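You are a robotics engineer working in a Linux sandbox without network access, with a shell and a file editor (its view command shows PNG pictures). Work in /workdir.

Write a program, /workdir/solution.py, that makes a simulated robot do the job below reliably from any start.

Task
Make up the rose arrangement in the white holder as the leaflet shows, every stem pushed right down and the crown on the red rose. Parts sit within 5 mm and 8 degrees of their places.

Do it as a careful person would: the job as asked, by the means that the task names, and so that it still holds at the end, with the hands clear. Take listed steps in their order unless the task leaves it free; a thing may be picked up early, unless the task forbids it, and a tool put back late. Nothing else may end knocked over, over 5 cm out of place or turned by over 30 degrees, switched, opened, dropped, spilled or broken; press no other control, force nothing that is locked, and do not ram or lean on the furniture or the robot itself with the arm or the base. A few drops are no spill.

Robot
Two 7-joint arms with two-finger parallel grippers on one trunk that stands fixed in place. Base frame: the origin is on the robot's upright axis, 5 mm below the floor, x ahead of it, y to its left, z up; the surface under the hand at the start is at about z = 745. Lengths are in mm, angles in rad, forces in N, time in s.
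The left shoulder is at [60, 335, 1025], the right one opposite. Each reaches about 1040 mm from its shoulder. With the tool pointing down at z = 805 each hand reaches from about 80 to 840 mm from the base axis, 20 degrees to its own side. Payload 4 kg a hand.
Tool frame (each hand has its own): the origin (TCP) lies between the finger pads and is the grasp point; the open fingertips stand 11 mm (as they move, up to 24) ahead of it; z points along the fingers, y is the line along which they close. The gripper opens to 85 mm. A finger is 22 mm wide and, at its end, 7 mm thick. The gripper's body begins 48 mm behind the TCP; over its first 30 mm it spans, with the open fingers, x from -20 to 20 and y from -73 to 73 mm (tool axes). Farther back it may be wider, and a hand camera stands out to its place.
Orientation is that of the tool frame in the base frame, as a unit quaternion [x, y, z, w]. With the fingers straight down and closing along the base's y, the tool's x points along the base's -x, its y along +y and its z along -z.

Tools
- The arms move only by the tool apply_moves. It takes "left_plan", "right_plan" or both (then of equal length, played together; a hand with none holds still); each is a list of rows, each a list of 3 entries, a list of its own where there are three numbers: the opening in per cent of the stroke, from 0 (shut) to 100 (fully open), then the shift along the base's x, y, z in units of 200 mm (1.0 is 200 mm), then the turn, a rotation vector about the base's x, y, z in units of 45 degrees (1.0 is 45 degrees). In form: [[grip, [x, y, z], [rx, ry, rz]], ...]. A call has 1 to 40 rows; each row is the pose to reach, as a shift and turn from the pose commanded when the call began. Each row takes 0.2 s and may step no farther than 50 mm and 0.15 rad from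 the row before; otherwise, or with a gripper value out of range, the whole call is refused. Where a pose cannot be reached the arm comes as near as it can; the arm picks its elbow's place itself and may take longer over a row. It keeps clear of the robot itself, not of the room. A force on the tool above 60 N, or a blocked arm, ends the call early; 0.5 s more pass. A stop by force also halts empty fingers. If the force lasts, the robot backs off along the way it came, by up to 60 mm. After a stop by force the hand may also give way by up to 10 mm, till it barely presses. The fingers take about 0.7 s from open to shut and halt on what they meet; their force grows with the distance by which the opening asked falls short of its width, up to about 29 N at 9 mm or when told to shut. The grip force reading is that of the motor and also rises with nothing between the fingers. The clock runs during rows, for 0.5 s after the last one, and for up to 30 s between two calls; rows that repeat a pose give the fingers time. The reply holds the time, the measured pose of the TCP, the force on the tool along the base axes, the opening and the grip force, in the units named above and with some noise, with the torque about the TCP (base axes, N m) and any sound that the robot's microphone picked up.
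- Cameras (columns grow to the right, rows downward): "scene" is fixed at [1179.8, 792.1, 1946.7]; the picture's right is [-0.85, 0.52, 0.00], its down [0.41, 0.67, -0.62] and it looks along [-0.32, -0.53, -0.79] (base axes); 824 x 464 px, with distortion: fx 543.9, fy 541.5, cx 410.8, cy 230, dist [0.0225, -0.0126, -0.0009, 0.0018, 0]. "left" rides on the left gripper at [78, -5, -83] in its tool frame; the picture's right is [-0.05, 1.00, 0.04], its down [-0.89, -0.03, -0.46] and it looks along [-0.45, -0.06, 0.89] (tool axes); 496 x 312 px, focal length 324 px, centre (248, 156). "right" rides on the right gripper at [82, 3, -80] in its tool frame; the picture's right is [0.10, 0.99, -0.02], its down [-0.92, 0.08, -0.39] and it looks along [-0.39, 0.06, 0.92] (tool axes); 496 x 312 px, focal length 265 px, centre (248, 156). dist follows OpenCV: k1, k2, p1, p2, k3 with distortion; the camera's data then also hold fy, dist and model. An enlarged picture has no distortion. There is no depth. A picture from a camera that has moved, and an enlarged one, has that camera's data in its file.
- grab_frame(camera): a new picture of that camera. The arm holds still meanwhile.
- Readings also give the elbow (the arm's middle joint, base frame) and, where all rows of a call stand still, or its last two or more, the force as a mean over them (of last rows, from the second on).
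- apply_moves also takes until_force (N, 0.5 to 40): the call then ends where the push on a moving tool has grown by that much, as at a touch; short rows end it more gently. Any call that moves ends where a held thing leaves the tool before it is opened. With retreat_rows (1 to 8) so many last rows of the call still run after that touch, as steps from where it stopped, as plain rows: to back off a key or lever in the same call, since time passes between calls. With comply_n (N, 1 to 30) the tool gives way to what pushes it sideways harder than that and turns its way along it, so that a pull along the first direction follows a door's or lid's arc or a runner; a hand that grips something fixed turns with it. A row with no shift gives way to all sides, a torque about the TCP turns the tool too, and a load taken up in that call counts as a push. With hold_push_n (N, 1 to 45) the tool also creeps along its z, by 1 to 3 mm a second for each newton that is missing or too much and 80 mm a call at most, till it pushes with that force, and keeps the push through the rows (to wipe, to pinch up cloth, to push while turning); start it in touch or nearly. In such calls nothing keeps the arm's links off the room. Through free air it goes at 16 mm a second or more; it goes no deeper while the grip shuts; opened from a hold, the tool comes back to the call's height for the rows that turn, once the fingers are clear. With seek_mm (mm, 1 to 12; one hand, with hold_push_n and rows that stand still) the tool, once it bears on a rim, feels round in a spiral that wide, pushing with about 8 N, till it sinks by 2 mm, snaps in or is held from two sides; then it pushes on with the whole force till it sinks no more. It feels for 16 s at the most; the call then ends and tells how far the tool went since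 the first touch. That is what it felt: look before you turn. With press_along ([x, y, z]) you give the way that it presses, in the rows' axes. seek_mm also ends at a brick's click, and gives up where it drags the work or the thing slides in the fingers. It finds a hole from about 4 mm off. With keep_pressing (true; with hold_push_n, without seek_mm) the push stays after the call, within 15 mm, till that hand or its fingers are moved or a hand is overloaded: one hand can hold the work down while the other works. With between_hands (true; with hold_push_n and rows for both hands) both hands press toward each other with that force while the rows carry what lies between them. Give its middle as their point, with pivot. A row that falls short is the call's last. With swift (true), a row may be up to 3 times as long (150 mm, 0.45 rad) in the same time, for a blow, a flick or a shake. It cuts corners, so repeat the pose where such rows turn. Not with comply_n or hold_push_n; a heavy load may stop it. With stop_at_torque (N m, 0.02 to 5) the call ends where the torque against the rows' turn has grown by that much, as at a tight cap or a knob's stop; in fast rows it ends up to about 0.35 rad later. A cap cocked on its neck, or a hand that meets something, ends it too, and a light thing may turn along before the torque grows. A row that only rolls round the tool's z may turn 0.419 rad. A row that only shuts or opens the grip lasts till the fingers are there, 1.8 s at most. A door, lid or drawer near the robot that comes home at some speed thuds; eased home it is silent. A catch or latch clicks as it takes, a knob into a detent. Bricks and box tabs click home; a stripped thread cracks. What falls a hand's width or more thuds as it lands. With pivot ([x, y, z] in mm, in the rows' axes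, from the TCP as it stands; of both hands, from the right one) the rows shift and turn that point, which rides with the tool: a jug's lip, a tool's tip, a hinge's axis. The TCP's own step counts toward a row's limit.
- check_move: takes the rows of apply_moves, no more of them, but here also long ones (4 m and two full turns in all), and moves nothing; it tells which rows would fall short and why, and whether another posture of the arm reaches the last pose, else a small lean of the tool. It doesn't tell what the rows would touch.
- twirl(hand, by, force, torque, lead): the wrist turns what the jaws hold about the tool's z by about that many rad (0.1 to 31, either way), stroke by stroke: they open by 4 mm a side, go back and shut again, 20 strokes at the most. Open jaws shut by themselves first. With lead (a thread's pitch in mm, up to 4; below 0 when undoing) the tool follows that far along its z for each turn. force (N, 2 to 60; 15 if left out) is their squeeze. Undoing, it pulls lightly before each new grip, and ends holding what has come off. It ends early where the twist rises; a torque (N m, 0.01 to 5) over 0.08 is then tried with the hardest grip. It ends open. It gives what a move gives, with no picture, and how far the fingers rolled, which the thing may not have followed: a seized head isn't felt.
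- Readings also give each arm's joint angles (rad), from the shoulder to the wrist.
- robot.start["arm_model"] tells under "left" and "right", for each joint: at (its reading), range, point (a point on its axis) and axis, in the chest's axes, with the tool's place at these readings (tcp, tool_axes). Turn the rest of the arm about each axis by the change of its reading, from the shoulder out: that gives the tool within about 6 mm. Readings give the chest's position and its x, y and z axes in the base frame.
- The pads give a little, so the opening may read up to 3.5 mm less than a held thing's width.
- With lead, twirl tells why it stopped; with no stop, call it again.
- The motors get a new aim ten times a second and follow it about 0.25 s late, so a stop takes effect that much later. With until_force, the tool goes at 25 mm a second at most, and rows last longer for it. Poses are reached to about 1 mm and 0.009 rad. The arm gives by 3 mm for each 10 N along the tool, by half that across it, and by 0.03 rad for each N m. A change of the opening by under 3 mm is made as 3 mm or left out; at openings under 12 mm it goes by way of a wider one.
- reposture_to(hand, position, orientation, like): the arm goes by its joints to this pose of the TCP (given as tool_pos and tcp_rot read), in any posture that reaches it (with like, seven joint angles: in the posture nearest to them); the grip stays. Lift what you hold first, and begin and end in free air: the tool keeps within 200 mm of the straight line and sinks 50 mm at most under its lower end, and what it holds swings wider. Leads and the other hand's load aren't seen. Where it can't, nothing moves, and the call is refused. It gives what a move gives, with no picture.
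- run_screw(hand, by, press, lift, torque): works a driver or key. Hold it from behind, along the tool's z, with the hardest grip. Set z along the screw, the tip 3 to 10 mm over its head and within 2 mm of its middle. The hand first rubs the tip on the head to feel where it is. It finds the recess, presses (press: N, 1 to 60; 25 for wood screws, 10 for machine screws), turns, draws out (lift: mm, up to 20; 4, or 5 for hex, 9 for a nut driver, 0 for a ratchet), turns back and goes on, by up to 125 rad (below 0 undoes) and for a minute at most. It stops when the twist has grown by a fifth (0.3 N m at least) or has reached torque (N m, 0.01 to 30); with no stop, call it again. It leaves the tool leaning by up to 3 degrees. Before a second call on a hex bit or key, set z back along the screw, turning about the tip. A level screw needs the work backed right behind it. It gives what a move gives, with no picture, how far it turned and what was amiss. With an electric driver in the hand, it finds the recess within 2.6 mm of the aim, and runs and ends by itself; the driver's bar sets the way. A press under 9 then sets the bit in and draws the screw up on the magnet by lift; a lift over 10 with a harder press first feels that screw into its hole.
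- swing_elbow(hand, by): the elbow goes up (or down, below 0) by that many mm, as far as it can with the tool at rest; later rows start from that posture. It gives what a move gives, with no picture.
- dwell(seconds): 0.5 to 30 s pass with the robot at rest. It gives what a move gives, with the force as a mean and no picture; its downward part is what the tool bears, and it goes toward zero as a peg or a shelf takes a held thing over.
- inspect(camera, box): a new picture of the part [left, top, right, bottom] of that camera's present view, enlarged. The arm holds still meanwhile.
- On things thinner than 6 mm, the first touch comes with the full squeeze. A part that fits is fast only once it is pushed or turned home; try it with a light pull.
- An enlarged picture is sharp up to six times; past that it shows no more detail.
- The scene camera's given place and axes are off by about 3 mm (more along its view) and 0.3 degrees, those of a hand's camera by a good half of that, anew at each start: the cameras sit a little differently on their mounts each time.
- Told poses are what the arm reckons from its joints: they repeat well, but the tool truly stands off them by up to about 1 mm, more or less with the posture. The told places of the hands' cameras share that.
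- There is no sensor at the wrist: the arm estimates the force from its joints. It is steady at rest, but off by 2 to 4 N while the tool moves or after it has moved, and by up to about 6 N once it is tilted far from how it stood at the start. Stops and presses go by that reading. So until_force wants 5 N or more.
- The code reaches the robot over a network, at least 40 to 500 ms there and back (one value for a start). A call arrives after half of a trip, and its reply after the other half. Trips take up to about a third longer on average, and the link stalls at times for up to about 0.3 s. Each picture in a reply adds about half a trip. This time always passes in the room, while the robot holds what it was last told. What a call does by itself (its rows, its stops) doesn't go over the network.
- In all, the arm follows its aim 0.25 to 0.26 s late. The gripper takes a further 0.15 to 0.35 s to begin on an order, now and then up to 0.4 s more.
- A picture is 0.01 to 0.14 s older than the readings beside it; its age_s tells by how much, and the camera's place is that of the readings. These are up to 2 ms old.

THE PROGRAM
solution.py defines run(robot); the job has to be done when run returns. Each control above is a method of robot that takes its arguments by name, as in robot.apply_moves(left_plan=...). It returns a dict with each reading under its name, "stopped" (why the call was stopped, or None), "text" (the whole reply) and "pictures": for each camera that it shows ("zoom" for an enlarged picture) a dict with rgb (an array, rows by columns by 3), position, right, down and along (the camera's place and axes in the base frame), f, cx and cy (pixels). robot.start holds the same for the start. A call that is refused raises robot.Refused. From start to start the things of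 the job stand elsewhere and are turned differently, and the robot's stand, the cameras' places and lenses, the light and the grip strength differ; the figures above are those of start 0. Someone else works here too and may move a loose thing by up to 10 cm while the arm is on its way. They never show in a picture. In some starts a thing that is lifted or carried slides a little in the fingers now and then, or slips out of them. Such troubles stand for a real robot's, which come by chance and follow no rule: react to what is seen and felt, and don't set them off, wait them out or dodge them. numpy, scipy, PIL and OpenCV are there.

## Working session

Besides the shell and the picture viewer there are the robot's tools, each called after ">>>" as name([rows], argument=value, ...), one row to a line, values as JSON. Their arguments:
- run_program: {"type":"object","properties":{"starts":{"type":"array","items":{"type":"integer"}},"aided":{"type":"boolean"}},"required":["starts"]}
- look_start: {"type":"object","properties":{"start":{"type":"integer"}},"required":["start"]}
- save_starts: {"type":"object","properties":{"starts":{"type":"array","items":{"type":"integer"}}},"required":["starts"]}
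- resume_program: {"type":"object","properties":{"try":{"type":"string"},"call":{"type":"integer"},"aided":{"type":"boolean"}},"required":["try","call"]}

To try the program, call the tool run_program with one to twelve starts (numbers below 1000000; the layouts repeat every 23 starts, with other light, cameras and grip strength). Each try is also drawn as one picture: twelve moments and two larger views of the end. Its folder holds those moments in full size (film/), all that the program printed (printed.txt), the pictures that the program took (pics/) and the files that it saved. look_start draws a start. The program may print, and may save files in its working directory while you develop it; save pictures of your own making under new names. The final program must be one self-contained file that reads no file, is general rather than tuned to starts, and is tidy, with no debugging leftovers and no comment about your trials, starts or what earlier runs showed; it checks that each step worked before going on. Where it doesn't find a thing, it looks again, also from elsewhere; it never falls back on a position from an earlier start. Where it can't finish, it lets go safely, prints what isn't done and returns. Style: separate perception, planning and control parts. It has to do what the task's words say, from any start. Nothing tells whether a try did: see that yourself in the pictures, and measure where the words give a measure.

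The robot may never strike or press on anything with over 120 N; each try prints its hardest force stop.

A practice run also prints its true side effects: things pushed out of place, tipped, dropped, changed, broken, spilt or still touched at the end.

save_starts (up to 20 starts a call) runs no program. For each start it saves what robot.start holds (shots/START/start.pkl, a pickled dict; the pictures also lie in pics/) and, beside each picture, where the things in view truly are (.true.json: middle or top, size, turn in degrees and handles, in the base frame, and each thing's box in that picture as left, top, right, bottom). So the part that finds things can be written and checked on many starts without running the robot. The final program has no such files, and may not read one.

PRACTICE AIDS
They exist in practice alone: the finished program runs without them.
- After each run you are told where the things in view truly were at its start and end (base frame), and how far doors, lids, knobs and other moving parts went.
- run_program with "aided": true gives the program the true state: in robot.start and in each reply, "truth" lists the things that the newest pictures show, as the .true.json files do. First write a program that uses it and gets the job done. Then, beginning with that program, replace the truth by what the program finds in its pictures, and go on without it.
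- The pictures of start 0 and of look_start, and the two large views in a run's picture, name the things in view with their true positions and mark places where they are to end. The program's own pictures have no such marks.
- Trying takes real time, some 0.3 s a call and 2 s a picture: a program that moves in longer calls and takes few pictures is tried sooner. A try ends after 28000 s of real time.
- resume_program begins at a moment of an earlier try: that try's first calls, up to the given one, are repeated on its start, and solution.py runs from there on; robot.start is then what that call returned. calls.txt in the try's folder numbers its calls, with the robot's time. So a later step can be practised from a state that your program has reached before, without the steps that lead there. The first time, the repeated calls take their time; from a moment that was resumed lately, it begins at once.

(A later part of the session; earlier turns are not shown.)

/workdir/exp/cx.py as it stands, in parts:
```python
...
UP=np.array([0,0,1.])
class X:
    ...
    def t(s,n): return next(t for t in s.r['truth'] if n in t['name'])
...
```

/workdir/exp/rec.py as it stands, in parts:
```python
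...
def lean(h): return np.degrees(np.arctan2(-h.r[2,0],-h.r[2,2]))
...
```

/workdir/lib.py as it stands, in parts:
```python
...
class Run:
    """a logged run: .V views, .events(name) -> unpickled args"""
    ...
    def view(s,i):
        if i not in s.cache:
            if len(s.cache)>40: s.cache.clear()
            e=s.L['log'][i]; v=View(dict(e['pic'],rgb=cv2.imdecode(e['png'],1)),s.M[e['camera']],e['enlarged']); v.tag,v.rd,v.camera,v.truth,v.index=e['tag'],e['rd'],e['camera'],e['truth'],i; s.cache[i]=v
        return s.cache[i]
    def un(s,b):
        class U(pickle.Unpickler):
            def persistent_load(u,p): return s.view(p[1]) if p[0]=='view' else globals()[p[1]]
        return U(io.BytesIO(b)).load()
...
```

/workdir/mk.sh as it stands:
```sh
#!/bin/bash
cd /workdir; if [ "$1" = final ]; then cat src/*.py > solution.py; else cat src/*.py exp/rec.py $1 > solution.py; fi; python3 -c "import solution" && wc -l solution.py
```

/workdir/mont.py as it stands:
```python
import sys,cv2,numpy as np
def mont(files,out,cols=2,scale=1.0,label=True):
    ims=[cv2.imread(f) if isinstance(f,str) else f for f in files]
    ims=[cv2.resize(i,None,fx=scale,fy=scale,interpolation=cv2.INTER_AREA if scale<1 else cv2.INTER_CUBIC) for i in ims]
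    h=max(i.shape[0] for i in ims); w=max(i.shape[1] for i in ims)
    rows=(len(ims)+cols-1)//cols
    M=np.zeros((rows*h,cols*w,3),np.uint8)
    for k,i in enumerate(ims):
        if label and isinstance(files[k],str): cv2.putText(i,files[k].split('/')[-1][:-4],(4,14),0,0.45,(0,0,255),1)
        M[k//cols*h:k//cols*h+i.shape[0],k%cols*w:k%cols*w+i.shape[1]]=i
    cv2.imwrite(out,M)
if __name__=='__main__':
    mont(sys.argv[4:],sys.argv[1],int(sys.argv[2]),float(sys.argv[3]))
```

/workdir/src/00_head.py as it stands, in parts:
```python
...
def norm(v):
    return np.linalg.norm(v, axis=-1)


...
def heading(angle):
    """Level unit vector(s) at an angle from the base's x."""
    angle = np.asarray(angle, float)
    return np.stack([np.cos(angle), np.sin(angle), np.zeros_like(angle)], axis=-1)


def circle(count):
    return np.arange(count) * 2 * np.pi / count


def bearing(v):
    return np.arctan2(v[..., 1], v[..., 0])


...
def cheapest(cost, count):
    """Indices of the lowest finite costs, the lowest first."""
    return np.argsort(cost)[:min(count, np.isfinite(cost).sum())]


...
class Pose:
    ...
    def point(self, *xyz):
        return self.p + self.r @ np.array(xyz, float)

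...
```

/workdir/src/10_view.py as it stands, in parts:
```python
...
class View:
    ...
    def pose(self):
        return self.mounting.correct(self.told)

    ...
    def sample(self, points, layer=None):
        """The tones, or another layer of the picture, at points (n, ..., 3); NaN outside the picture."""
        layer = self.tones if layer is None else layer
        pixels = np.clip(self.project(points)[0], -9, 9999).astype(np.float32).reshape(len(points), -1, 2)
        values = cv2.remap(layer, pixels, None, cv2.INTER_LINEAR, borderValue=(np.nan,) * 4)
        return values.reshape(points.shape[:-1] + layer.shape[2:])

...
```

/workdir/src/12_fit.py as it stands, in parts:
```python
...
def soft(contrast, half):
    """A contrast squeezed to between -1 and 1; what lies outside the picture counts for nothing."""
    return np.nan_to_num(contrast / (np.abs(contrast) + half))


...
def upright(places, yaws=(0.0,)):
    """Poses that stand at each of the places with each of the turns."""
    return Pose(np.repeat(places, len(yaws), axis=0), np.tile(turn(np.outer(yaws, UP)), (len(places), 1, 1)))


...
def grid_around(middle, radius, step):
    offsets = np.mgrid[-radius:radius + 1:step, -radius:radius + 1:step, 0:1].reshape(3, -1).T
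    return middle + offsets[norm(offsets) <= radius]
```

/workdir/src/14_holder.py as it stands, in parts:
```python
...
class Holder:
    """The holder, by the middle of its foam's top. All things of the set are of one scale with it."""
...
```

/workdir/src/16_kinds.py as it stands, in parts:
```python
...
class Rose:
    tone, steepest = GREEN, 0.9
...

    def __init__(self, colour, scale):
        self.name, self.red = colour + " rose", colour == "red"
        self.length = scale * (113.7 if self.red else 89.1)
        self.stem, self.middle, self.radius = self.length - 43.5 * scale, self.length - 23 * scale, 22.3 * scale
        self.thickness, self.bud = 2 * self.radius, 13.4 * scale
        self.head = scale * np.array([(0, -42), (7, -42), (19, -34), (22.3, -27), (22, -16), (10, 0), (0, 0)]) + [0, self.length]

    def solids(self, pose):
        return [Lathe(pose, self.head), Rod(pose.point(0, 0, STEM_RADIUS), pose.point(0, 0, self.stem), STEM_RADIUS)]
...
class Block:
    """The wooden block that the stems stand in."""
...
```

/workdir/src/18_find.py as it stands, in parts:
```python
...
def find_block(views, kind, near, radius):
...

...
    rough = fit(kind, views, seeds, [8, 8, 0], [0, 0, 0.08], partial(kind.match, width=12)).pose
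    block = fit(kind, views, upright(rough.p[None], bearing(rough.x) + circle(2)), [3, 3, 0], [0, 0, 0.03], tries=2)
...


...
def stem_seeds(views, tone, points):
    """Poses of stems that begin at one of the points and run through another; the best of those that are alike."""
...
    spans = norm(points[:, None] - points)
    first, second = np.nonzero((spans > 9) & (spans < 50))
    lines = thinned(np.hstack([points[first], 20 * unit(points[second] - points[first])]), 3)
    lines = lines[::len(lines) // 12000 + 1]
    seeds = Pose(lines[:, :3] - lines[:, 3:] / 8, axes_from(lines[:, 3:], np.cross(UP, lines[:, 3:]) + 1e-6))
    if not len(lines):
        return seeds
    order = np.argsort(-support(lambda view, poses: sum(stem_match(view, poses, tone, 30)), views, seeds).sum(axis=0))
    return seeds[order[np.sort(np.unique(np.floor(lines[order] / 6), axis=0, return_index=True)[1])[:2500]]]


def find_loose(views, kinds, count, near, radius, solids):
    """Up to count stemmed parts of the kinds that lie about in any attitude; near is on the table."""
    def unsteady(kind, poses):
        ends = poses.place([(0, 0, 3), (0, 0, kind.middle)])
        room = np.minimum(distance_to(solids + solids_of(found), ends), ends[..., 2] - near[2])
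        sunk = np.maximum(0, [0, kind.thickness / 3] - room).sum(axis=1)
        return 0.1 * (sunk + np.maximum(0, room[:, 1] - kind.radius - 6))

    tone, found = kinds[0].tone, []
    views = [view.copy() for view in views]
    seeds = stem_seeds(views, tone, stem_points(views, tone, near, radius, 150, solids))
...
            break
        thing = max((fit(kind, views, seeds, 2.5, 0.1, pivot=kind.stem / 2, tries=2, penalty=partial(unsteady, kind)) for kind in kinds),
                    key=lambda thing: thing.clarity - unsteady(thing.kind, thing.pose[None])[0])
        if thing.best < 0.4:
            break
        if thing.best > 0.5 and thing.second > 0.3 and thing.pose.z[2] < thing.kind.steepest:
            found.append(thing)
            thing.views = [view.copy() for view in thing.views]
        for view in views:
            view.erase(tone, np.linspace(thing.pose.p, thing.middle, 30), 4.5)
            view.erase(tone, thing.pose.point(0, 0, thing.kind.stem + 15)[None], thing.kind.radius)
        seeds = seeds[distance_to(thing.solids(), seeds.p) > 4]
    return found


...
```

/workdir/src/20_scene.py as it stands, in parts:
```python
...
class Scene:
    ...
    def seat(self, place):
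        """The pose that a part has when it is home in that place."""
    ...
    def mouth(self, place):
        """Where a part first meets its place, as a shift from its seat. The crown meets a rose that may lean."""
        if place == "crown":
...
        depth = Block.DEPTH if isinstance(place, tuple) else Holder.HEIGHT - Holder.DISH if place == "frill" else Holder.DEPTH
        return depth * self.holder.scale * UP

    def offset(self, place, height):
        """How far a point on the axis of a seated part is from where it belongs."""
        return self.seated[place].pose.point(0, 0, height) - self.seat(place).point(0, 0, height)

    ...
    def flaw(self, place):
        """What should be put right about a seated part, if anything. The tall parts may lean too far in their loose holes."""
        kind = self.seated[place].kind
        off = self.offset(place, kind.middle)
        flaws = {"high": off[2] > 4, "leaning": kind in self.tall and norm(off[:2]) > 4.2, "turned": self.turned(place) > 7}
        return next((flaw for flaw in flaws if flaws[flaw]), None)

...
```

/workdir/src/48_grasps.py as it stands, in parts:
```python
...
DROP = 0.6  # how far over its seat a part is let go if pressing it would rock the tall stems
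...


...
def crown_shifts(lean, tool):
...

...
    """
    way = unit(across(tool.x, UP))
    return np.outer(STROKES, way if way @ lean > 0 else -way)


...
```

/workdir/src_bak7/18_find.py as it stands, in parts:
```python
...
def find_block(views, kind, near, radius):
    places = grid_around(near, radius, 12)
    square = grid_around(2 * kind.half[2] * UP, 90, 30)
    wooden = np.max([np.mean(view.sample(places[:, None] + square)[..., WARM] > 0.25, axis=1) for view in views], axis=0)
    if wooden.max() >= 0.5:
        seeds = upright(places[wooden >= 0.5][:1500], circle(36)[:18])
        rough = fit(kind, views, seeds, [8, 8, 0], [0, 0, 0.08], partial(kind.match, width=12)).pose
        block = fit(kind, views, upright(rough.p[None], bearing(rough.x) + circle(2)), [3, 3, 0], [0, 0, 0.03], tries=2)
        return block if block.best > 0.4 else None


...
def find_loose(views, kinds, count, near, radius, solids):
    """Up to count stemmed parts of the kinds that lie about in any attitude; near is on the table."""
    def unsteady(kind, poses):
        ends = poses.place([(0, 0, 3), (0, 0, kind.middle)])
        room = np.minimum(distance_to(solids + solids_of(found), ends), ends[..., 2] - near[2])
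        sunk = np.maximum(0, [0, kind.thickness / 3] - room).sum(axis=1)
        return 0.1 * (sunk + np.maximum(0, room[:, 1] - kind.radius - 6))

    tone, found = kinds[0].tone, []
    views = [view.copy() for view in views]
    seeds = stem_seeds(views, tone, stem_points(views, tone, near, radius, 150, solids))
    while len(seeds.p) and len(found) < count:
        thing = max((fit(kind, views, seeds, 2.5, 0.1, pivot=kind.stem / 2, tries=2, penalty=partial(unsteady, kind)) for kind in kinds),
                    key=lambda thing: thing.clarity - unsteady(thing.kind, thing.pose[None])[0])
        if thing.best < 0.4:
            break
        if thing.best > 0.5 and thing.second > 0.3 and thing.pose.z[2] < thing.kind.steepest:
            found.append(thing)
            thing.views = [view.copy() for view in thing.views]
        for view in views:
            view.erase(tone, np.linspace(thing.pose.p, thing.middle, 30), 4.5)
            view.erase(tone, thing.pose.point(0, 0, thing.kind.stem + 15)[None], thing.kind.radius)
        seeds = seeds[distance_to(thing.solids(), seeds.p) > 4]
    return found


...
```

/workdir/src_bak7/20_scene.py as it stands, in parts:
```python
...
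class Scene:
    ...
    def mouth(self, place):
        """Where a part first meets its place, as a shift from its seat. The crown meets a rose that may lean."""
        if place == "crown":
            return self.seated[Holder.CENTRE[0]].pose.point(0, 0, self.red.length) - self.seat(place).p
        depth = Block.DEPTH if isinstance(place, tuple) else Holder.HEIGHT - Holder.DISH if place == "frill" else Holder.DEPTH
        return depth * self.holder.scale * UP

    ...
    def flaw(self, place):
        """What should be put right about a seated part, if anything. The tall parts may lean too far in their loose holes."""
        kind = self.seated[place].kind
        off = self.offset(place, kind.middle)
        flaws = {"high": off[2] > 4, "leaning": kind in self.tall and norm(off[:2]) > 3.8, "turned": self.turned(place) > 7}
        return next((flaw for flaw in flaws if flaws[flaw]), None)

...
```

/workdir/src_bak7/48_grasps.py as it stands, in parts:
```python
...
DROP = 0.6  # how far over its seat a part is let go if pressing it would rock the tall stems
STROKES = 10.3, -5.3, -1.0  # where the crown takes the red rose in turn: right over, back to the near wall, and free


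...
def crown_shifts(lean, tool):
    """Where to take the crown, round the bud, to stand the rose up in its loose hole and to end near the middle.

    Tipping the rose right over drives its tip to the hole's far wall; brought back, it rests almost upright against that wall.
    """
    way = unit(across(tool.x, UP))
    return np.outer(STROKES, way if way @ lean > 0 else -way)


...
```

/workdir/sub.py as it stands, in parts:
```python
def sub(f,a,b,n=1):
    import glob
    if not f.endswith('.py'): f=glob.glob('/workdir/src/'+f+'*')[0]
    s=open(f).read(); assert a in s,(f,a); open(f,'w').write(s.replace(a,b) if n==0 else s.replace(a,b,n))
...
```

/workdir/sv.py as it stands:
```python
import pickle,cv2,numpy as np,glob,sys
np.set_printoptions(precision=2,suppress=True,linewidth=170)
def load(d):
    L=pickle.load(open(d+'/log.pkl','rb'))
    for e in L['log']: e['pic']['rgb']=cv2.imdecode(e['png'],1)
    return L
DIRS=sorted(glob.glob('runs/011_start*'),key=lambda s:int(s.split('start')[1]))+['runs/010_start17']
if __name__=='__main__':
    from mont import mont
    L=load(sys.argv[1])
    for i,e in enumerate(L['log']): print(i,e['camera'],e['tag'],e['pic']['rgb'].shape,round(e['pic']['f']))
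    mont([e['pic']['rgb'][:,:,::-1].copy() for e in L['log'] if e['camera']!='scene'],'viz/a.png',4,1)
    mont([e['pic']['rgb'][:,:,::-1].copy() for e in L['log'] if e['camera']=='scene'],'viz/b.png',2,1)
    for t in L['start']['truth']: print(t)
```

```bash
cd /workdir && cat sub.py | head -20; grep -n "def cheapest" -A5 src/*.py; python3 - <<'E'
from sub import *
sub('18','''    places = grid_around(near, radius, 12)
    square = grid_around(2 * kind.half[2] * UP, 90, 30)
    wooden = np.max([np.mean(view.sample(places[:, None] + square)[..., WARM] > 0.25, axis=1) for view in views], axis=0)
    if wooden.max() >= 0.5:
        seeds = upright(places[wooden >= 0.5][:1500], circle(36)[:18])
        rough = fit(kind, views, seeds, [8, 8, 0], [0, 0, 0.08], partial(kind.match, width=12)).pose
        block = fit(kind, views, upright(rough.p[None], bearing(rough.x) + circle(2)), [3, 3, 0], [0, 0, 0.03], tries=2)
        return block if block.best > 0.4 else None
''','''    def wooden(view, spots):
        return soft(view.sample(places[:, None] + spots + 2 * kind.half[2] * UP)[..., WARM], 0.2).mean(axis=1)

    places, inside, outside = grid_around(near, radius, 12), grid_around(0 * UP, 90, 30), 165 * heading(circle(12))
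    merit = np.max([wooden(view, inside) - 0.7 * wooden(view, outside) for view in views], axis=0)
    seeds = upright(places[cheapest(-merit, 1200)], circle(36)[:18])
    rough = fit(kind, views, seeds, [8, 8, 0], [0, 0, 0.08], partial(kind.match, width=12)).pose
    block = fit(kind, views, upright(rough.p[None], bearing(rough.x) + circle(2)), [3, 3, 0], [0, 0, 0.03], tries=2)
    return block if block.best > 0.45 else None
''')
sub('18','''    while len(seeds.p) and len(found) < count:
        thing = max(''','''    for _ in range(count + 12):
        if len(found) == count or not len(seeds.p):
            break
        thing = max(''')
sub('18','''    spans = norm(points[:, None] - points)
''','''    points = points[::len(points) // 1500 + 1]
    spans = norm(points[:, None] - points)
''')
sub('48','''STROKES = 10.3, -5.3, -1.0  # where the crown takes the red rose in turn: right over, back to the near wall, and free
''','''STROKES = 10.0, 1.7  # how far off the middle the crown goes in turn: to tip the red rose right over, and back against its bud
''')
sub('48','''    """Where to take the crown, round the bud, to stand the rose up in its loose hole and to end near the middle.

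    Tipping the rose right over drives its tip to the hole's far wall; brought back, it rests almost upright against that wall.
    """''','''    """Where to take the crown, round the bud, for it to come to rest near the middle.

    In its loose hole the rose rests firmly only when it leans from wall to wall. The crown's play makes up for half of that lean.
    """''')
sub('20','''            return self.seated[Holder.CENTRE[0]].pose.point(0, 0, self.red.length) - self.seat(place).p
''','''            top = self.offset(Holder.CENTRE[0], self.red.length)
            return top * self.red.SWAY / max(self.red.SWAY, norm(top)) + self.red.bud * UP
''')
sub('16','''    tone, steepest = GREEN, 0.9

''','''    tone, steepest = GREEN, 0.9
    SWAY = 6.0  # how far off its place the red one's top can lean in the hole

''')
sub('20','norm(off[:2]) > 3.8','norm(off[:2]) > 4.2')
E
cat > t_block.py <<'E'
from lib import *
import glob
for d in sorted(glob.glob('runs/%s_start*'%sys.argv[1])):
    try: R=Run(d)
    except Exception: continue
    out=[]
    for n,(name,p,c,b) in enumerate([e for e in R.L['events'] if e[0]=='take_stock'][:3]):
        s,V=R.un(b); T=[t for e in R.L['log'][:p] for t in e['truth'] or [] if 'block' in t['name']][-1]
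        for vs in ([V[:4],V] if n==0 else [V]):
            k=find_block(vs,Block(s.holder.scale),s.foot,520)
            out.append('None' if k is None else '%.0f(%d/%d)'%(norm((k.pose.p-T['centre'])[:2]),k.best*100,k.second*100))
    print(d[14:],*out,end=' | ',flush=True)
E
timeout 560 python3 t_block.py '02[459]'
```

```text
def sub(f,a,b,n=1):
    import glob
    if not f.endswith('.py'): f=glob.glob('/workdir/src/'+f+'*')[0]
    s=open(f).read(); assert a in s,(f,a); open(f,'w').write(s.replace(a,b) if n==0 else s.replace(a,b,n))
def cut(f,a,b,new):
    import glob
    f=glob.glob('/workdir/src/'+f+'*')[0]; s=open(f).read(); i=s.index(a); j=s.index(b,i) if b else len(s); open(f,'w').write(s[:i]+new+s[j:])
src/00_head.py:75:def cheapest(cost, count):
src/00_head.py-76-    """Indices of the lowest finite costs, the lowest first."""
src/00_head.py-77-    return np.argsort(cost)[:min(count, np.isfinite(cost).sum())]
src/00_head.py-78-
src/00_head.py-79-
src/00_head.py-80-def angle_between(a, b):
100 None 1(69/64) 1(80/69) 1(68/52) | 78 0(61/20) 0(72/60) 1(86/75) 1(92/91) | 87 2(54/41) 2(75/54) 1(79/76) 1(78/60) | 88 1(77/60) 0(76/63) 0(95/83) | 89 1(77/63) 1(76/63) 2(86/77) 1(103/95) | 90 1(71/57) 1(75/72) 1(80/79) 0(84/71) | 96 None 1(80/69) 0(94/85) | 97 1(83/71) 1(83/74) | 98 0(48/45) 0(79/47) 0(79/47) | 99 2(64/35) 1(62/60) 1(62/60) 1(77/73) | 101 None 1(66/45) 1(74/62) 1(76/50) | 102 1(48/31) 1(78/70) 1(78/70) 1(82/69) | 103 1(84/68) 1(84/70) 1(84/70) 1(85/70) | 104 1(47/22) 1(85/83) 1(85/83) 1(92/85) | 105 None 1(71/56) 1(97/93) | 106 None 1(73/67) 1(73/67) 1(73/67) | 107 1(69/41) 1(69/58) | 108 None 1(65/64) 0(74/65) | 109 2(48/14) 1(73/53) 1(73/58) 1(73/58) | 89 1(78/64) 1(78/63) 1(96/73) 0(80/57) | 129 2(73/31) 1(77/72) 1(77/71) 1(77/71) | 130 None 2(64/46) 1(75/69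) 1(88/69) | 132 None 1(74/60) 1(84/82) 1(97/86) | 133 1(80/29) 0(79/59) 1(82/79) 1(87/64) | 134 1(76/61) 1(80/74) 1(75/75) | 135 1(77/59) 1(77/60) 0(83/82) 1(97/79) | 136 2(66/34) 1(65/58) 1(61/57) 1(78/72) | 137 3(99/83) 1(93/78) 2(98/97) 1(96/95) | 138 3(92/69) 2(89/71) 1(93/74) 1(95/94) | 139 3(69/61) 3(74/70) 3(74/74) 2(77/72) | 140 None 1(76/71) 1(76/71) 1(77/75) | 
```

```bash
cd /workdir && timeout 100 python3 t_mem.py | sed -n '4,5p' | cut -c1-100; ./mk.sh
```

```text
2 block [574. 119. 749.] 0.61 0.58 21600 2 337
3 block [579. 120. 749.] 0.82 0.72 2 2 337
2561 solution.py
```

>>> run_program(starts=[141,142,143,144,145,146,147,148,149,150,151,152], aided=true)

```text
start 141: the program ran to its end; ended at 866 s after 472 calls; force stops 0; side effects: none; picture: runs/035_start141/film.png
truly, at the start (base frame, mm): flower holder middle [552.0, 387.0, 788.0], turned 3.0 degrees; pleated frill middle [611.0, 651.0, 770.0], turned 99.0 degrees; cream stem rose middle [394.0, 192.0, 788.0], turned 94.0 degrees; cream stem rose middle [385.0, 115.0, 788.0], turned 153.0 degrees; cream stem rose middle [463.0, 218.0, 788.0], turned 177.0 degrees; cream stem rose middle [456.0, 147.0, 788.0], turned -98.0 degrees; cream stem rose middle [522.0, 172.0, 788.0], turned -74.0 degrees; cream stem rose middle [761.0, 135.0, 759.0], turned -168.0 degrees; red stem rose middle [474.0, -10.0, 759.0], turned -58.0 degrees; butterfly pick middle [590.0, 204.0, 812.0], turned -97.0 degrees; butterfly pick middle [581.0, 133.0, 812.0], turned -97.0 degrees; butterfly pick middle [572.0, 63.0, 812.0], turned -97.0 degrees; little crown middle [374.0, 365.0, 747.0], turned -136.0 degrees; stem block middle [478.0, 142.0, 756.0], turned -97.0 degrees
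truly, at the end (base frame, mm): flower holder middle [553.0, 388.0, 788.0], turned 3.0 degrees; pleated frill middle [552.0, 387.0, 844.0], turned 100.0 degrees; cream stem rose middle [526.0, 339.0, 841.0], turned 124.0 degrees; cream stem rose middle [497.0, 386.0, 841.0], turned -147.0 degrees; cream stem rose middle [522.0, 433.0, 841.0], turned 167.0 degrees; cream stem rose middle [582.0, 341.0, 841.0], turned -87.0 degrees; cream stem rose middle [607.0, 390.0, 841.0], turned -34.0 degrees; cream stem rose middle [577.0, 435.0, 841.0], turned 66.0 degrees; red stem rose middle [550.0, 388.0, 854.0], turned 33.0 degrees; butterfly pick middle [495.0, 352.0, 865.0], turned -58.0 degrees; butterfly pick middle [612.0, 357.0, 865.0], turned -119.0 degrees; butterfly pick middle [550.0, 456.0, 865.0], turned -178.0 degrees; little crown middle [550.0, 387.0, 910.0], turned -27.0 degrees
The arrangement is complete.

start 142: the program ran to its end; ended at 872 s after 543 calls; force stops 0; side effects: none; picture: runs/035_start142/film.png
truly, at the start (base frame, mm): flower holder middle [418.0, 486.0, 786.0], turned 127.0 degrees; pleated frill middle [466.0, 734.0, 769.0], turned 101.0 degrees; cream stem rose middle [250.0, 394.0, 759.0], turned -5.0 degrees; cream stem rose middle [238.0, 137.0, 759.0], turned -50.0 degrees; cream stem rose middle [396.0, 295.0, 759.0], turned -100.0 degrees; cream stem rose middle [384.0, 154.0, 786.0], turned -148.0 degrees; cream stem rose middle [451.0, 183.0, 786.0], turned -42.0 degrees; cream stem rose middle [439.0, 115.0, 786.0], turned 32.0 degrees; red stem rose middle [378.0, 84.0, 798.0], turned -89.0 degrees; butterfly pick middle [506.0, 209.0, 808.0], turned -97.0 degrees; butterfly pick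 middle [498.0, 142.0, 808.0], turned -97.0 degrees; butterfly pick middle [491.0, 75.0, 808.0], turned -97.0 degrees; little crown middle [274.0, 645.0, 747.0], turned -133.0 degrees; stem block middle [406.0, 153.0, 755.0], turned -97.0 degrees; rose arrangement leaflet middle [751.0, 542.0, 876.0], turned -95.0 degrees
truly, at the end (base frame, mm): flower holder middle [418.0, 486.0, 786.0], turned 127.0 degrees; pleated frill middle [418.0, 487.0, 839.0], turned 111.0 degrees; cream stem rose middle [469.0, 491.0, 837.0], turned 169.0 degrees; cream stem rose middle [386.0, 529.0, 837.0], turned -174.0 degrees; cream stem rose middle [395.0, 438.0, 837.0], turned -151.0 degrees; cream stem rose middle [440.0, 534.0, 837.0], turned -98.0 degrees; cream stem rose middle [450.0, 443.0, 837.0], turned 140.0 degrees; cream stem rose middle [365.0, 481.0, 837.0], turned 146.0 degrees; red stem rose middle [416.0, 485.0, 849.0], turned -28.0 degrees; butterfly pick middle [410.0, 550.0, 859.0], turned 7.0 degrees; butterfly pick middle [367.0, 447.0, 859.0], turned -52.0 degrees; butterfly pick middle [478.0, 459.0, 859.0], turned -114.0 degrees; little crown middle [416.0, 483.0, 902.0], turned 7.0 degrees
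The arrangement is complete.

start 143: the program ran to its end; ended at 957 s after 516 calls; force stops 0; side effects: none; picture: runs/035_start143/film.png
truly, at the start (base frame, mm): flower holder middle [526.0, 107.0, 794.0], turned -93.0 degrees; pleated frill middle [447.0, 352.0, 778.0], turned 8.0 degrees; cream stem rose middle [343.0, 54.0, 767.0], turned -98.0 degrees; cream stem rose middle [423.0, -167.0, 767.0], turned -14.0 degrees; cream stem rose middle [558.0, -77.0, 795.0], turned -135.0 degrees; cream stem rose middle [549.0, -143.0, 795.0], turned -135.0 degrees; cream stem rose middle [614.0, -115.0, 795.0], turned -165.0 degrees; cream stem rose middle [608.0, -186.0, 795.0], turned 21.0 degrees; red stem rose middle [542.0, -212.0, 807.0], turned -57.0 degrees; butterfly pick middle [675.0, -96.0, 817.0], turned -96.0 degrees; butterfly pick middle [662.0, -156.0, 817.0], turned -96.0 degrees; butterfly pick middle [661.0, -228.0, 817.0], turned -96.0 degrees; little crown middle [364.0, 193.0, 756.0], turned 33.0 degrees; stem block middle [573.0, -147.0, 764.0], turned -96.0 degrees
truly, at the end (base frame, mm): flower holder middle [526.0, 107.0, 794.0], turned -93.0 degrees; pleated frill middle [527.0, 105.0, 847.0], turned 57.0 degrees; cream stem rose middle [529.0, 158.0, 845.0], turned 173.0 degrees; cream stem rose middle [484.0, 135.0, 845.0], turned -159.0 degrees; cream stem rose middle [480.0, 83.0, 845.0], turned -146.0 degrees; cream stem rose middle [570.0, 77.0, 845.0], turned -2.0 degrees; cream stem rose middle [524.0, 55.0, 845.0], turned -152.0 degrees; cream stem rose middle [574.0, 130.0, 845.0], turned 44.0 degrees; red stem rose middle [528.0, 106.0, 857.0], turned -6.0 degrees; butterfly pick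 middle [491.0, 57.0, 867.0], turned -33.0 degrees; butterfly pick middle [590.0, 103.0, 867.0], turned 87.0 degrees; butterfly pick middle [498.0, 164.0, 867.0], turned 28.0 degrees; little crown middle [529.0, 105.0, 909.0], turned -19.0 degrees
The arrangement is complete.

start 144: the program ran to its end; ended at 895 s after 531 calls; force stops 0; side effects: none; picture: runs/035_start144/film.png
truly, at the start (base frame, mm): flower holder middle [688.0, 222.0, 795.0], turned -63.0 degrees; pleated frill middle [818.0, 505.0, 779.0], turned -34.0 degrees; cream stem rose middle [369.0, 100.0, 768.0], turned -26.0 degrees; cream stem rose middle [319.0, -18.0, 768.0], turned -163.0 degrees; cream stem rose middle [575.0, 98.0, 796.0], turned 159.0 degrees; cream stem rose middle [533.0, 44.0, 796.0], turned -165.0 degrees; cream stem rose middle [604.0, 33.0, 796.0], turned -66.0 degrees; cream stem rose middle [561.0, -22.0, 796.0], turned -70.0 degrees; red stem rose middle [477.0, -115.0, 768.0], turned -108.0 degrees; butterfly pick middle [667.0, 30.0, 818.0], turned -126.0 degrees; butterfly pick middle [634.0, -24.0, 819.0], turned -126.0 degrees; butterfly pick middle [593.0, -78.0, 819.0], turned -126.0 degrees; little crown middle [536.0, 316.0, 756.0], turned 76.0 degrees
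truly, at the end (base frame, mm): flower holder middle [688.0, 222.0, 795.0], turned -63.0 degrees; pleated frill middle [686.0, 221.0, 849.0], turned -55.0 degrees; cream stem rose middle [713.0, 175.0, 847.0], turned 22.0 degrees; cream stem rose middle [715.0, 265.0, 847.0], turned 120.0 degrees; cream stem rose middle [635.0, 225.0, 847.0], turned 173.0 degrees; cream stem rose middle [658.0, 177.0, 847.0], turned -111.0 degrees; cream stem rose middle [740.0, 220.0, 847.0], turned -172.0 degrees; cream stem rose middle [664.0, 269.0, 847.0], turned -56.0 degrees; red stem rose middle [686.0, 221.0, 859.0], turned 44.0 degrees; butterfly pick middle [633.0, 256.0, 869.0], turned -125.0 degrees; butterfly pick middle [684.0, 157.0, 869.0], turned 177.0 degrees; butterfly pick middle [745.0, 253.0, 869.0], turned 117.0 degrees; little crown middle [685.0, 221.0, 912.0], turned 12.0 degrees
The arrangement is complete.

start 145: the program ran to its end; ended at 1167 s after 708 calls; force stops 0; side effects: none; picture: runs/035_start145/film.png
truly, at the start (base frame, mm): flower holder middle [684.0, 145.0, 789.0], turned -18.0 degrees; pleated frill middle [862.0, 364.0, 771.0], turned -144.0 degrees; cream stem rose middle [643.0, -15.0, 759.0], turned -178.0 degrees; cream stem rose middle [348.0, -49.0, 760.0], turned 25.0 degrees; cream stem rose middle [760.0, 47.0, 753.0], turned 148.0 degrees; cream stem rose middle [530.0, -94.0, 789.0], turned -153.0 degrees; cream stem rose middle [605.0, -111.0, 789.0], turned -78.0 degrees; cream stem rose middle [555.0, -164.0, 789.0], turned -29.0 degrees; red stem rose middle [456.0, -164.0, 776.0], turned -88.0 degrees; butterfly pick middle [669.0, -131.0, 813.0], turned -133.0 degrees; butterfly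 pick middle [621.0, -183.0, 813.0], turned -133.0 degrees; butterfly pick middle [572.0, -235.0, 813.0], turned -133.0 degrees; little crown middle [577.0, 300.0, 748.0], turned -33.0 degrees; stem block middle [548.0, -109.0, 757.0], turned -133.0 degrees
truly, at the end (base frame, mm): flower holder middle [684.0, 145.0, 789.0], turned -18.0 degrees; pleated frill middle [685.0, 146.0, 845.0], turned -154.0 degrees; cream stem rose middle [736.0, 127.0, 842.0], turned 139.0 degrees; cream stem rose middle [724.0, 181.0, 842.0], turned 88.0 degrees; cream stem rose middle [695.0, 91.0, 842.0], turned -117.0 degrees; cream stem rose middle [672.0, 198.0, 842.0], turned -139.0 degrees; cream stem rose middle [642.0, 107.0, 842.0], turned -24.0 degrees; cream stem rose middle [633.0, 162.0, 842.0], turned 145.0 degrees; red stem rose middle [682.0, 146.0, 855.0], turned -123.0 degrees; butterfly pick middle [617.0, 131.0, 866.0], turned -80.0 degrees; butterfly pick middle [705.0, 209.0, 866.0], turned 162.0 degrees; butterfly pick middle [728.0, 93.0, 866.0], turned -137.0 degrees; little crown middle [681.0, 146.0, 911.0], turned 56.0 degrees
The arrangement is complete.

start 146: the program ran to its end; ended at 1166 s after 627 calls; force stops 0; side effects: none; picture: runs/035_start146/film.png
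truly, at the start (base frame, mm): flower holder middle [558.0, 434.0, 794.0], turned 11.0 degrees; pleated frill middle [650.0, 688.0, 777.0], turned 5.0 degrees; cream stem rose middle [327.0, 267.0, 765.0], turned -142.0 degrees; cream stem rose middle [290.0, 137.0, 765.0], turned 131.0 degrees; cream stem rose middle [505.0, 345.0, 759.0], turned 64.0 degrees; cream stem rose middle [423.0, 149.0, 794.0], turned 155.0 degrees; cream stem rose middle [552.0, 166.0, 795.0], turned -26.0 degrees; cream stem rose middle [562.0, 96.0, 794.0], turned 43.0 degrees; red stem rose middle [502.0, 49.0, 807.0], turned -85.0 degrees; butterfly pick middle [608.0, 204.0, 819.0], turned -81.0 degrees; butterfly pick middle [610.0, 138.0, 818.0], turned -81.0 degrees; butterfly pick middle [630.0, 62.0, 819.0], turned -81.0 degrees; little crown middle [340.0, 552.0, 753.0], turned -135.0 degrees; stem block middle [516.0, 124.0, 762.0], turned -81.0 degrees
truly, at the end (base frame, mm): flower holder middle [558.0, 435.0, 794.0], turned 11.0 degrees; pleated frill middle [559.0, 434.0, 851.0], turned 26.0 degrees; cream stem rose middle [596.0, 393.0, 848.0], turned 161.0 degrees; cream stem rose middle [574.0, 487.0, 848.0], turned 175.0 degrees; cream stem rose middle [540.0, 382.0, 848.0], turned -16.0 degrees; cream stem rose middle [504.0, 424.0, 848.0], turned -162.0 degrees; cream stem rose middle [522.0, 478.0, 848.0], turned 7.0 degrees; cream stem rose middle [612.0, 445.0, 848.0], turned 76.0 degrees; red stem rose middle [556.0, 436.0, 861.0], turned 20.0 degrees; butterfly pick middle [622.0, 413.0, 872.0], turned -109.0 degrees; butterfly pick middle [545.0, 502.0, 872.0], turned -169.0 degrees; butterfly pick middle [507.0, 389.0, 872.0], turned -49.0 degrees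; little crown middle [555.0, 436.0, 918.0], turned 41.0 degrees
The arrangement is complete.

start 147: the program ran to its end; ended at 1121 s after 611 calls; force stops 0; side effects: none; picture: runs/035_start147/film.png
truly, at the start (base frame, mm): flower holder middle [712.0, 61.0, 787.0], turned -115.0 degrees; pleated frill middle [906.0, 256.0, 770.0], turned -153.0 degrees; cream stem rose middle [551.0, -3.0, 774.0], turned 22.0 degrees; cream stem rose middle [412.0, -183.0, 787.0], turned 96.0 degrees; cream stem rose middle [584.0, -72.0, 758.0], turned -62.0 degrees; cream stem rose middle [483.0, -198.0, 787.0], turned 179.0 degrees; cream stem rose middle [653.0, -123.0, 752.0], turned 43.0 degrees; cream stem rose middle [509.0, -266.0, 787.0], turned 0.0 degrees; red stem rose middle [438.0, -257.0, 800.0], turned -123.0 degrees; butterfly pick middle [627.0, -225.0, 811.0], turned -131.0 degrees; butterfly pick middle [581.0, -279.0, 811.0], turned -131.0 degrees; butterfly pick middle [536.0, -332.0, 811.0], turned -131.0 degrees; little crown middle [727.0, 292.0, 746.0], turned -101.0 degrees; stem block middle [502.0, -214.0, 755.0], turned -131.0 degrees; rose arrangement leaflet middle [852.0, -202.0, 866.0], turned -135.0 degrees
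truly, at the end (base frame, mm): flower holder middle [712.0, 61.0, 787.0], turned -115.0 degrees; pleated frill middle [712.0, 61.0, 843.0], turned -172.0 degrees; cream stem rose middle [734.0, 109.0, 840.0], turned -11.0 degrees; cream stem rose middle [658.0, 57.0, 840.0], turned -179.0 degrees; cream stem rose middle [766.0, 64.0, 840.0], turned -103.0 degrees; cream stem rose middle [744.0, 16.0, 840.0], turned -126.0 degrees; cream stem rose middle [688.0, 12.0, 840.0], turned 133.0 degrees; cream stem rose middle [680.0, 105.0, 840.0], turned -74.0 degrees; red stem rose middle [710.0, 62.0, 853.0], turned -43.0 degrees; butterfly pick middle [656.0, 21.0, 863.0], turned -56.0 degrees; butterfly pick middle [707.0, 128.0, 863.0], turned -174.0 degrees; butterfly pick middle [773.0, 32.0, 863.0], turned -116.0 degrees; little crown middle [709.0, 63.0, 908.0], turned -41.0 degrees
The arrangement is complete.

start 148: the program ran to its end; ended at 1114 s after 650 calls; force stops 0; side effects: none; picture: runs/035_start148/film.png
truly, at the start (base frame, mm): flower holder middle [548.0, 424.0, 790.0], turned 18.0 degrees; pleated frill middle [653.0, 684.0, 773.0], turned -33.0 degrees; cream stem rose middle [381.0, 213.0, 791.0], turned 79.0 degrees; cream stem rose middle [324.0, 29.0, 762.0], turned 72.0 degrees; cream stem rose middle [454.0, 238.0, 791.0], turned 173.0 degrees; cream stem rose middle [442.0, 162.0, 791.0], turned -102.0 degrees; cream stem rose middle [510.0, 187.0, 791.0], turned -46.0 degrees; cream stem rose middle [519.0, -6.0, 762.0], turned 71.0 degrees; red stem rose middle [460.0, 53.0, 800.0], turned -43.0 degrees; butterfly pick middle [575.0, 217.0, 815.0], turned -100.0 degrees; butterfly pick middle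 [562.0, 146.0, 815.0], turned -101.0 degrees; butterfly pick middle [549.0, 77.0, 815.0], turned -101.0 degrees; little crown middle [349.0, 397.0, 749.0], turned -162.0 degrees; stem block middle [464.0, 160.0, 758.0], turned -101.0 degrees
truly, at the end (base frame, mm): flower holder middle [548.0, 421.0, 790.0], turned 19.0 degrees; pleated frill middle [549.0, 421.0, 847.0], turned -32.0 degrees; cream stem rose middle [601.0, 439.0, 844.0], turned 80.0 degrees; cream stem rose middle [559.0, 477.0, 844.0], turned -179.0 degrees; cream stem rose middle [536.0, 369.0, 844.0], turned -157.0 degrees; cream stem rose middle [506.0, 458.0, 844.0], turned -21.0 degrees; cream stem rose middle [591.0, 385.0, 844.0], turned -31.0 degrees; cream stem rose middle [495.0, 403.0, 844.0], turned 96.0 degrees; red stem rose middle [547.0, 419.0, 856.0], turned 18.0 degrees; butterfly pick middle [526.0, 485.0, 867.0], turned -162.0 degrees; butterfly pick middle [503.0, 372.0, 867.0], turned -42.0 degrees; butterfly pick middle [615.0, 407.0, 867.0], turned -99.0 degrees; little crown middle [547.0, 418.0, 913.0], turned -116.0 degrees
The arrangement is complete.

start 149: the program ran to its end; ended at 1031 s after 543 calls; force stops 0; side effects: none; picture: runs/035_start149/film.png
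truly, at the start (base frame, mm): flower holder middle [676.0, -108.0, 800.0], turned -42.0 degrees; pleated frill middle [903.0, 125.0, 783.0], turned 55.0 degrees; cream stem rose middle [400.0, -132.0, 772.0], turned 134.0 degrees; cream stem rose middle [296.0, -232.0, 772.0], turned 56.0 degrees; cream stem rose middle [571.0, -216.0, 800.0], turned 131.0 degrees; cream stem rose middle [515.0, -261.0, 800.0], turned -174.0 degrees; cream stem rose middle [583.0, -286.0, 800.0], turned -67.0 degrees; cream stem rose middle [383.0, -363.0, 772.0], turned 60.0 degrees; red stem rose middle [459.0, -304.0, 813.0], turned -135.0 degrees; butterfly pick middle [648.0, -314.0, 824.0], turned -143.0 degrees; butterfly pick middle [589.0, -350.0, 824.0], turned -143.0 degrees; butterfly pick middle [535.0, -391.0, 824.0], turned -143.0 degrees; little crown middle [726.0, 159.0, 760.0], turned -22.0 degrees; stem block middle [530.0, -277.0, 769.0], turned -143.0 degrees
truly, at the end (base frame, mm): flower holder middle [676.0, -108.0, 800.0], turned -42.0 degrees; pleated frill middle [676.0, -107.0, 855.0], turned 25.0 degrees; cream stem rose middle [726.0, -90.0, 852.0], turned 75.0 degrees; cream stem rose middle [714.0, -144.0, 852.0], turned 142.0 degrees; cream stem rose middle [687.0, -56.0, 852.0], turned 33.0 degrees; cream stem rose middle [624.0, -125.0, 852.0], turned -143.0 degrees; cream stem rose middle [636.0, -72.0, 852.0], turned -65.0 degrees; cream stem rose middle [663.0, -160.0, 852.0], turned 64.0 degrees; red stem rose middle [675.0, -109.0, 864.0], turned -114.0 degrees; butterfly pick middle [610.0, -94.0, 875.0], turned -99.0 degrees; butterfly pick middle [721.0, -58.0, 875.0], turned 141.0 degrees; butterfly pick middle [697.0, -169.0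, 875.0], turned -157.0 degrees; little crown middle [675.0, -111.0, 919.0], turned 63.0 degrees
The arrangement is complete.

start 150: the program ran to its end; ended at 1154 s after 620 calls; force stops 0; side effects: none; picture: runs/035_start150/film.png
truly, at the start (base frame, mm): flower holder middle [552.0, 478.0, 788.0], turned 92.0 degrees; pleated frill middle [652.0, 712.0, 772.0], turned -149.0 degrees; cream stem rose middle [431.0, 383.0, 776.0], turned -97.0 degrees; cream stem rose middle [315.0, 190.0, 761.0], turned -178.0 degrees; cream stem rose middle [502.0, 361.0, 760.0], turned -101.0 degrees; cream stem rose middle [488.0, 198.0, 789.0], turned -134.0 degrees; cream stem rose middle [554.0, 229.0, 789.0], turned -40.0 degrees; cream stem rose middle [570.0, 96.0, 780.0], turned 92.0 degrees; red stem rose middle [385.0, 69.0, 761.0], turned 66.0 degrees; butterfly pick middle [613.0, 251.0, 812.0], turned -95.0 degrees; butterfly pick middle [601.0, 189.0, 811.0], turned -95.0 degrees; butterfly pick middle [607.0, 125.0, 811.0], turned -95.0 degrees; little crown middle [435.0, 631.0, 749.0], turned -27.0 degrees; stem block middle [510.0, 197.0, 758.0], turned -95.0 degrees
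truly, at the end (base frame, mm): flower holder middle [598.0, 449.0, 788.0], turned 91.0 degrees; pleated frill middle [597.0, 449.0, 842.0], turned -134.0 degrees; cream stem rose middle [599.0, 395.0, 839.0], turned -118.0 degrees; cream stem rose middle [645.0, 422.0, 839.0], turned 149.0 degrees; cream stem rose middle [643.0, 475.0, 839.0], turned 90.0 degrees; cream stem rose middle [553.0, 423.0, 839.0], turned -98.0 degrees; cream stem rose middle [553.0, 472.0, 839.0], turned -6.0 degrees; cream stem rose middle [597.0, 501.0, 839.0], turned 147.0 degrees; red stem rose middle [598.0, 447.0, 852.0], turned -177.0 degrees; butterfly pick middle [534.0, 446.0, 862.0], turned -88.0 degrees; butterfly pick middle [633.0, 394.0, 862.0], turned -149.0 degrees; butterfly pick middle [630.0, 505.0, 862.0], turned -30.0 degrees; little crown middle [598.0, 444.0, 905.0], turned -118.0 degrees
The arrangement is complete.

start 151: the program ran to its end; ended at 1019 s after 513 calls; force stops 0; side effects: none; picture: runs/035_start151/film.png
truly, at the start (base frame, mm): flower holder middle [456.0, 513.0, 793.0], turned 79.0 degrees; pleated frill middle [384.0, 818.0, 776.0], turned -169.0 degrees; cream stem rose middle [378.0, 270.0, 794.0], turned 93.0 degrees; cream stem rose middle [259.0, 137.0, 765.0], turned 18.0 degrees; cream stem rose middle [442.0, 308.0, 794.0], turned 143.0 degrees; cream stem rose middle [443.0, 235.0, 794.0], turned -126.0 degrees; cream stem rose middle [508.0, 277.0, 794.0], turned -42.0 degrees; cream stem rose middle [508.0, 203.0, 794.0], turned -5.0 degrees; red stem rose middle [382.0, 81.0, 765.0], turned 89.0 degrees; butterfly pick middle [559.0, 313.0, 817.0], turned -87.0 degrees; butterfly pick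 middle [567.0, 249.0, 818.0], turned -86.0 degrees; butterfly pick middle [572.0, 179.0, 818.0], turned -86.0 degrees; little crown middle [308.0, 445.0, 753.0], turned 41.0 degrees; stem block middle [467.0, 237.0, 762.0], turned -87.0 degrees
truly, at the end (base frame, mm): flower holder middle [456.0, 513.0, 793.0], turned 79.0 degrees; pleated frill middle [455.0, 513.0, 849.0], turned -178.0 degrees; cream stem rose middle [415.0, 549.0, 846.0], turned 129.0 degrees; cream stem rose middle [496.0, 478.0, 846.0], turned 31.0 degrees; cream stem rose middle [465.0, 565.0, 846.0], turned 159.0 degrees; cream stem rose middle [443.0, 459.0, 846.0], turned -99.0 degrees; cream stem rose middle [405.0, 495.0, 846.0], turned 65.0 degrees; cream stem rose middle [506.0, 530.0, 846.0], turned 62.0 degrees; red stem rose middle [454.0, 512.0, 859.0], turned -147.0 degrees; butterfly pick middle [389.0, 527.0, 870.0], turned -101.0 degrees; butterfly pick middle [500.0, 562.0, 870.0], turned -42.0 degrees; butterfly pick middle [478.0, 450.0, 870.0], turned 18.0 degrees; little crown middle [452.0, 512.0, 915.0], turned 79.0 degrees
The arrangement is complete.

start 152: the program ran to its end; ended at 953 s after 563 calls; force stops 0; side effects: none; picture: runs/035_start152/film.png
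truly, at the start (base frame, mm): flower holder middle [455.0, 521.0, 793.0], turned 77.0 degrees; pleated frill middle [433.0, 817.0, 776.0], turned 63.0 degrees; cream stem rose middle [406.0, 320.0, 794.0], turned 87.0 degrees; cream stem rose middle [274.0, 208.0, 765.0], turned 17.0 degrees; cream stem rose middle [499.0, 402.0, 764.0], turned 116.0 degrees; cream stem rose middle [456.0, 262.0, 794.0], turned -165.0 degrees; cream stem rose middle [648.0, 361.0, 780.0], turned -176.0 degrees; cream stem rose middle [507.0, 210.0, 794.0], turned -6.0 degrees; red stem rose middle [435.0, 192.0, 806.0], turned -100.0 degrees; butterfly pick middle [592.0, 299.0, 817.0], turned -108.0 degrees; butterfly pick middle [570.0, 232.0, 817.0], turned -108.0 degrees; butterfly pick middle [550.0, 166.0, 817.0], turned -108.0 degrees; little crown middle [285.0, 572.0, 753.0], turned -52.0 degrees; stem block middle [478.0, 257.0, 761.0], turned -108.0 degrees
truly, at the end (base frame, mm): flower holder middle [455.0, 521.0, 793.0], turned 77.0 degrees; pleated frill middle [455.0, 521.0, 849.0], turned 53.0 degrees; cream stem rose middle [441.0, 468.0, 846.0], turned 112.0 degrees; cream stem rose middle [494.0, 483.0, 846.0], turned -75.0 degrees; cream stem rose middle [403.0, 504.0, 846.0], turned -143.0 degrees; cream stem rose middle [508.0, 536.0, 846.0], turned -140.0 degrees; cream stem rose middle [467.0, 574.0, 846.0], turned -98.0 degrees; cream stem rose middle [414.0, 557.0, 846.0], turned 30.0 degrees; red stem rose middle [457.0, 523.0, 859.0], turned -19.0 degrees; butterfly pick middle [391.0, 536.0, 869.0], turned -102.0 degrees; butterfly pick middle [474.0, 457.0, 869.0], turned -164.0 degrees; butterfly pick middle [501.0, 573.0, 870.0], turned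 -44.0 degrees; little crown middle [457.0, 523.0, 914.0], turned 78.0 degrees
The arrangement is complete.
```

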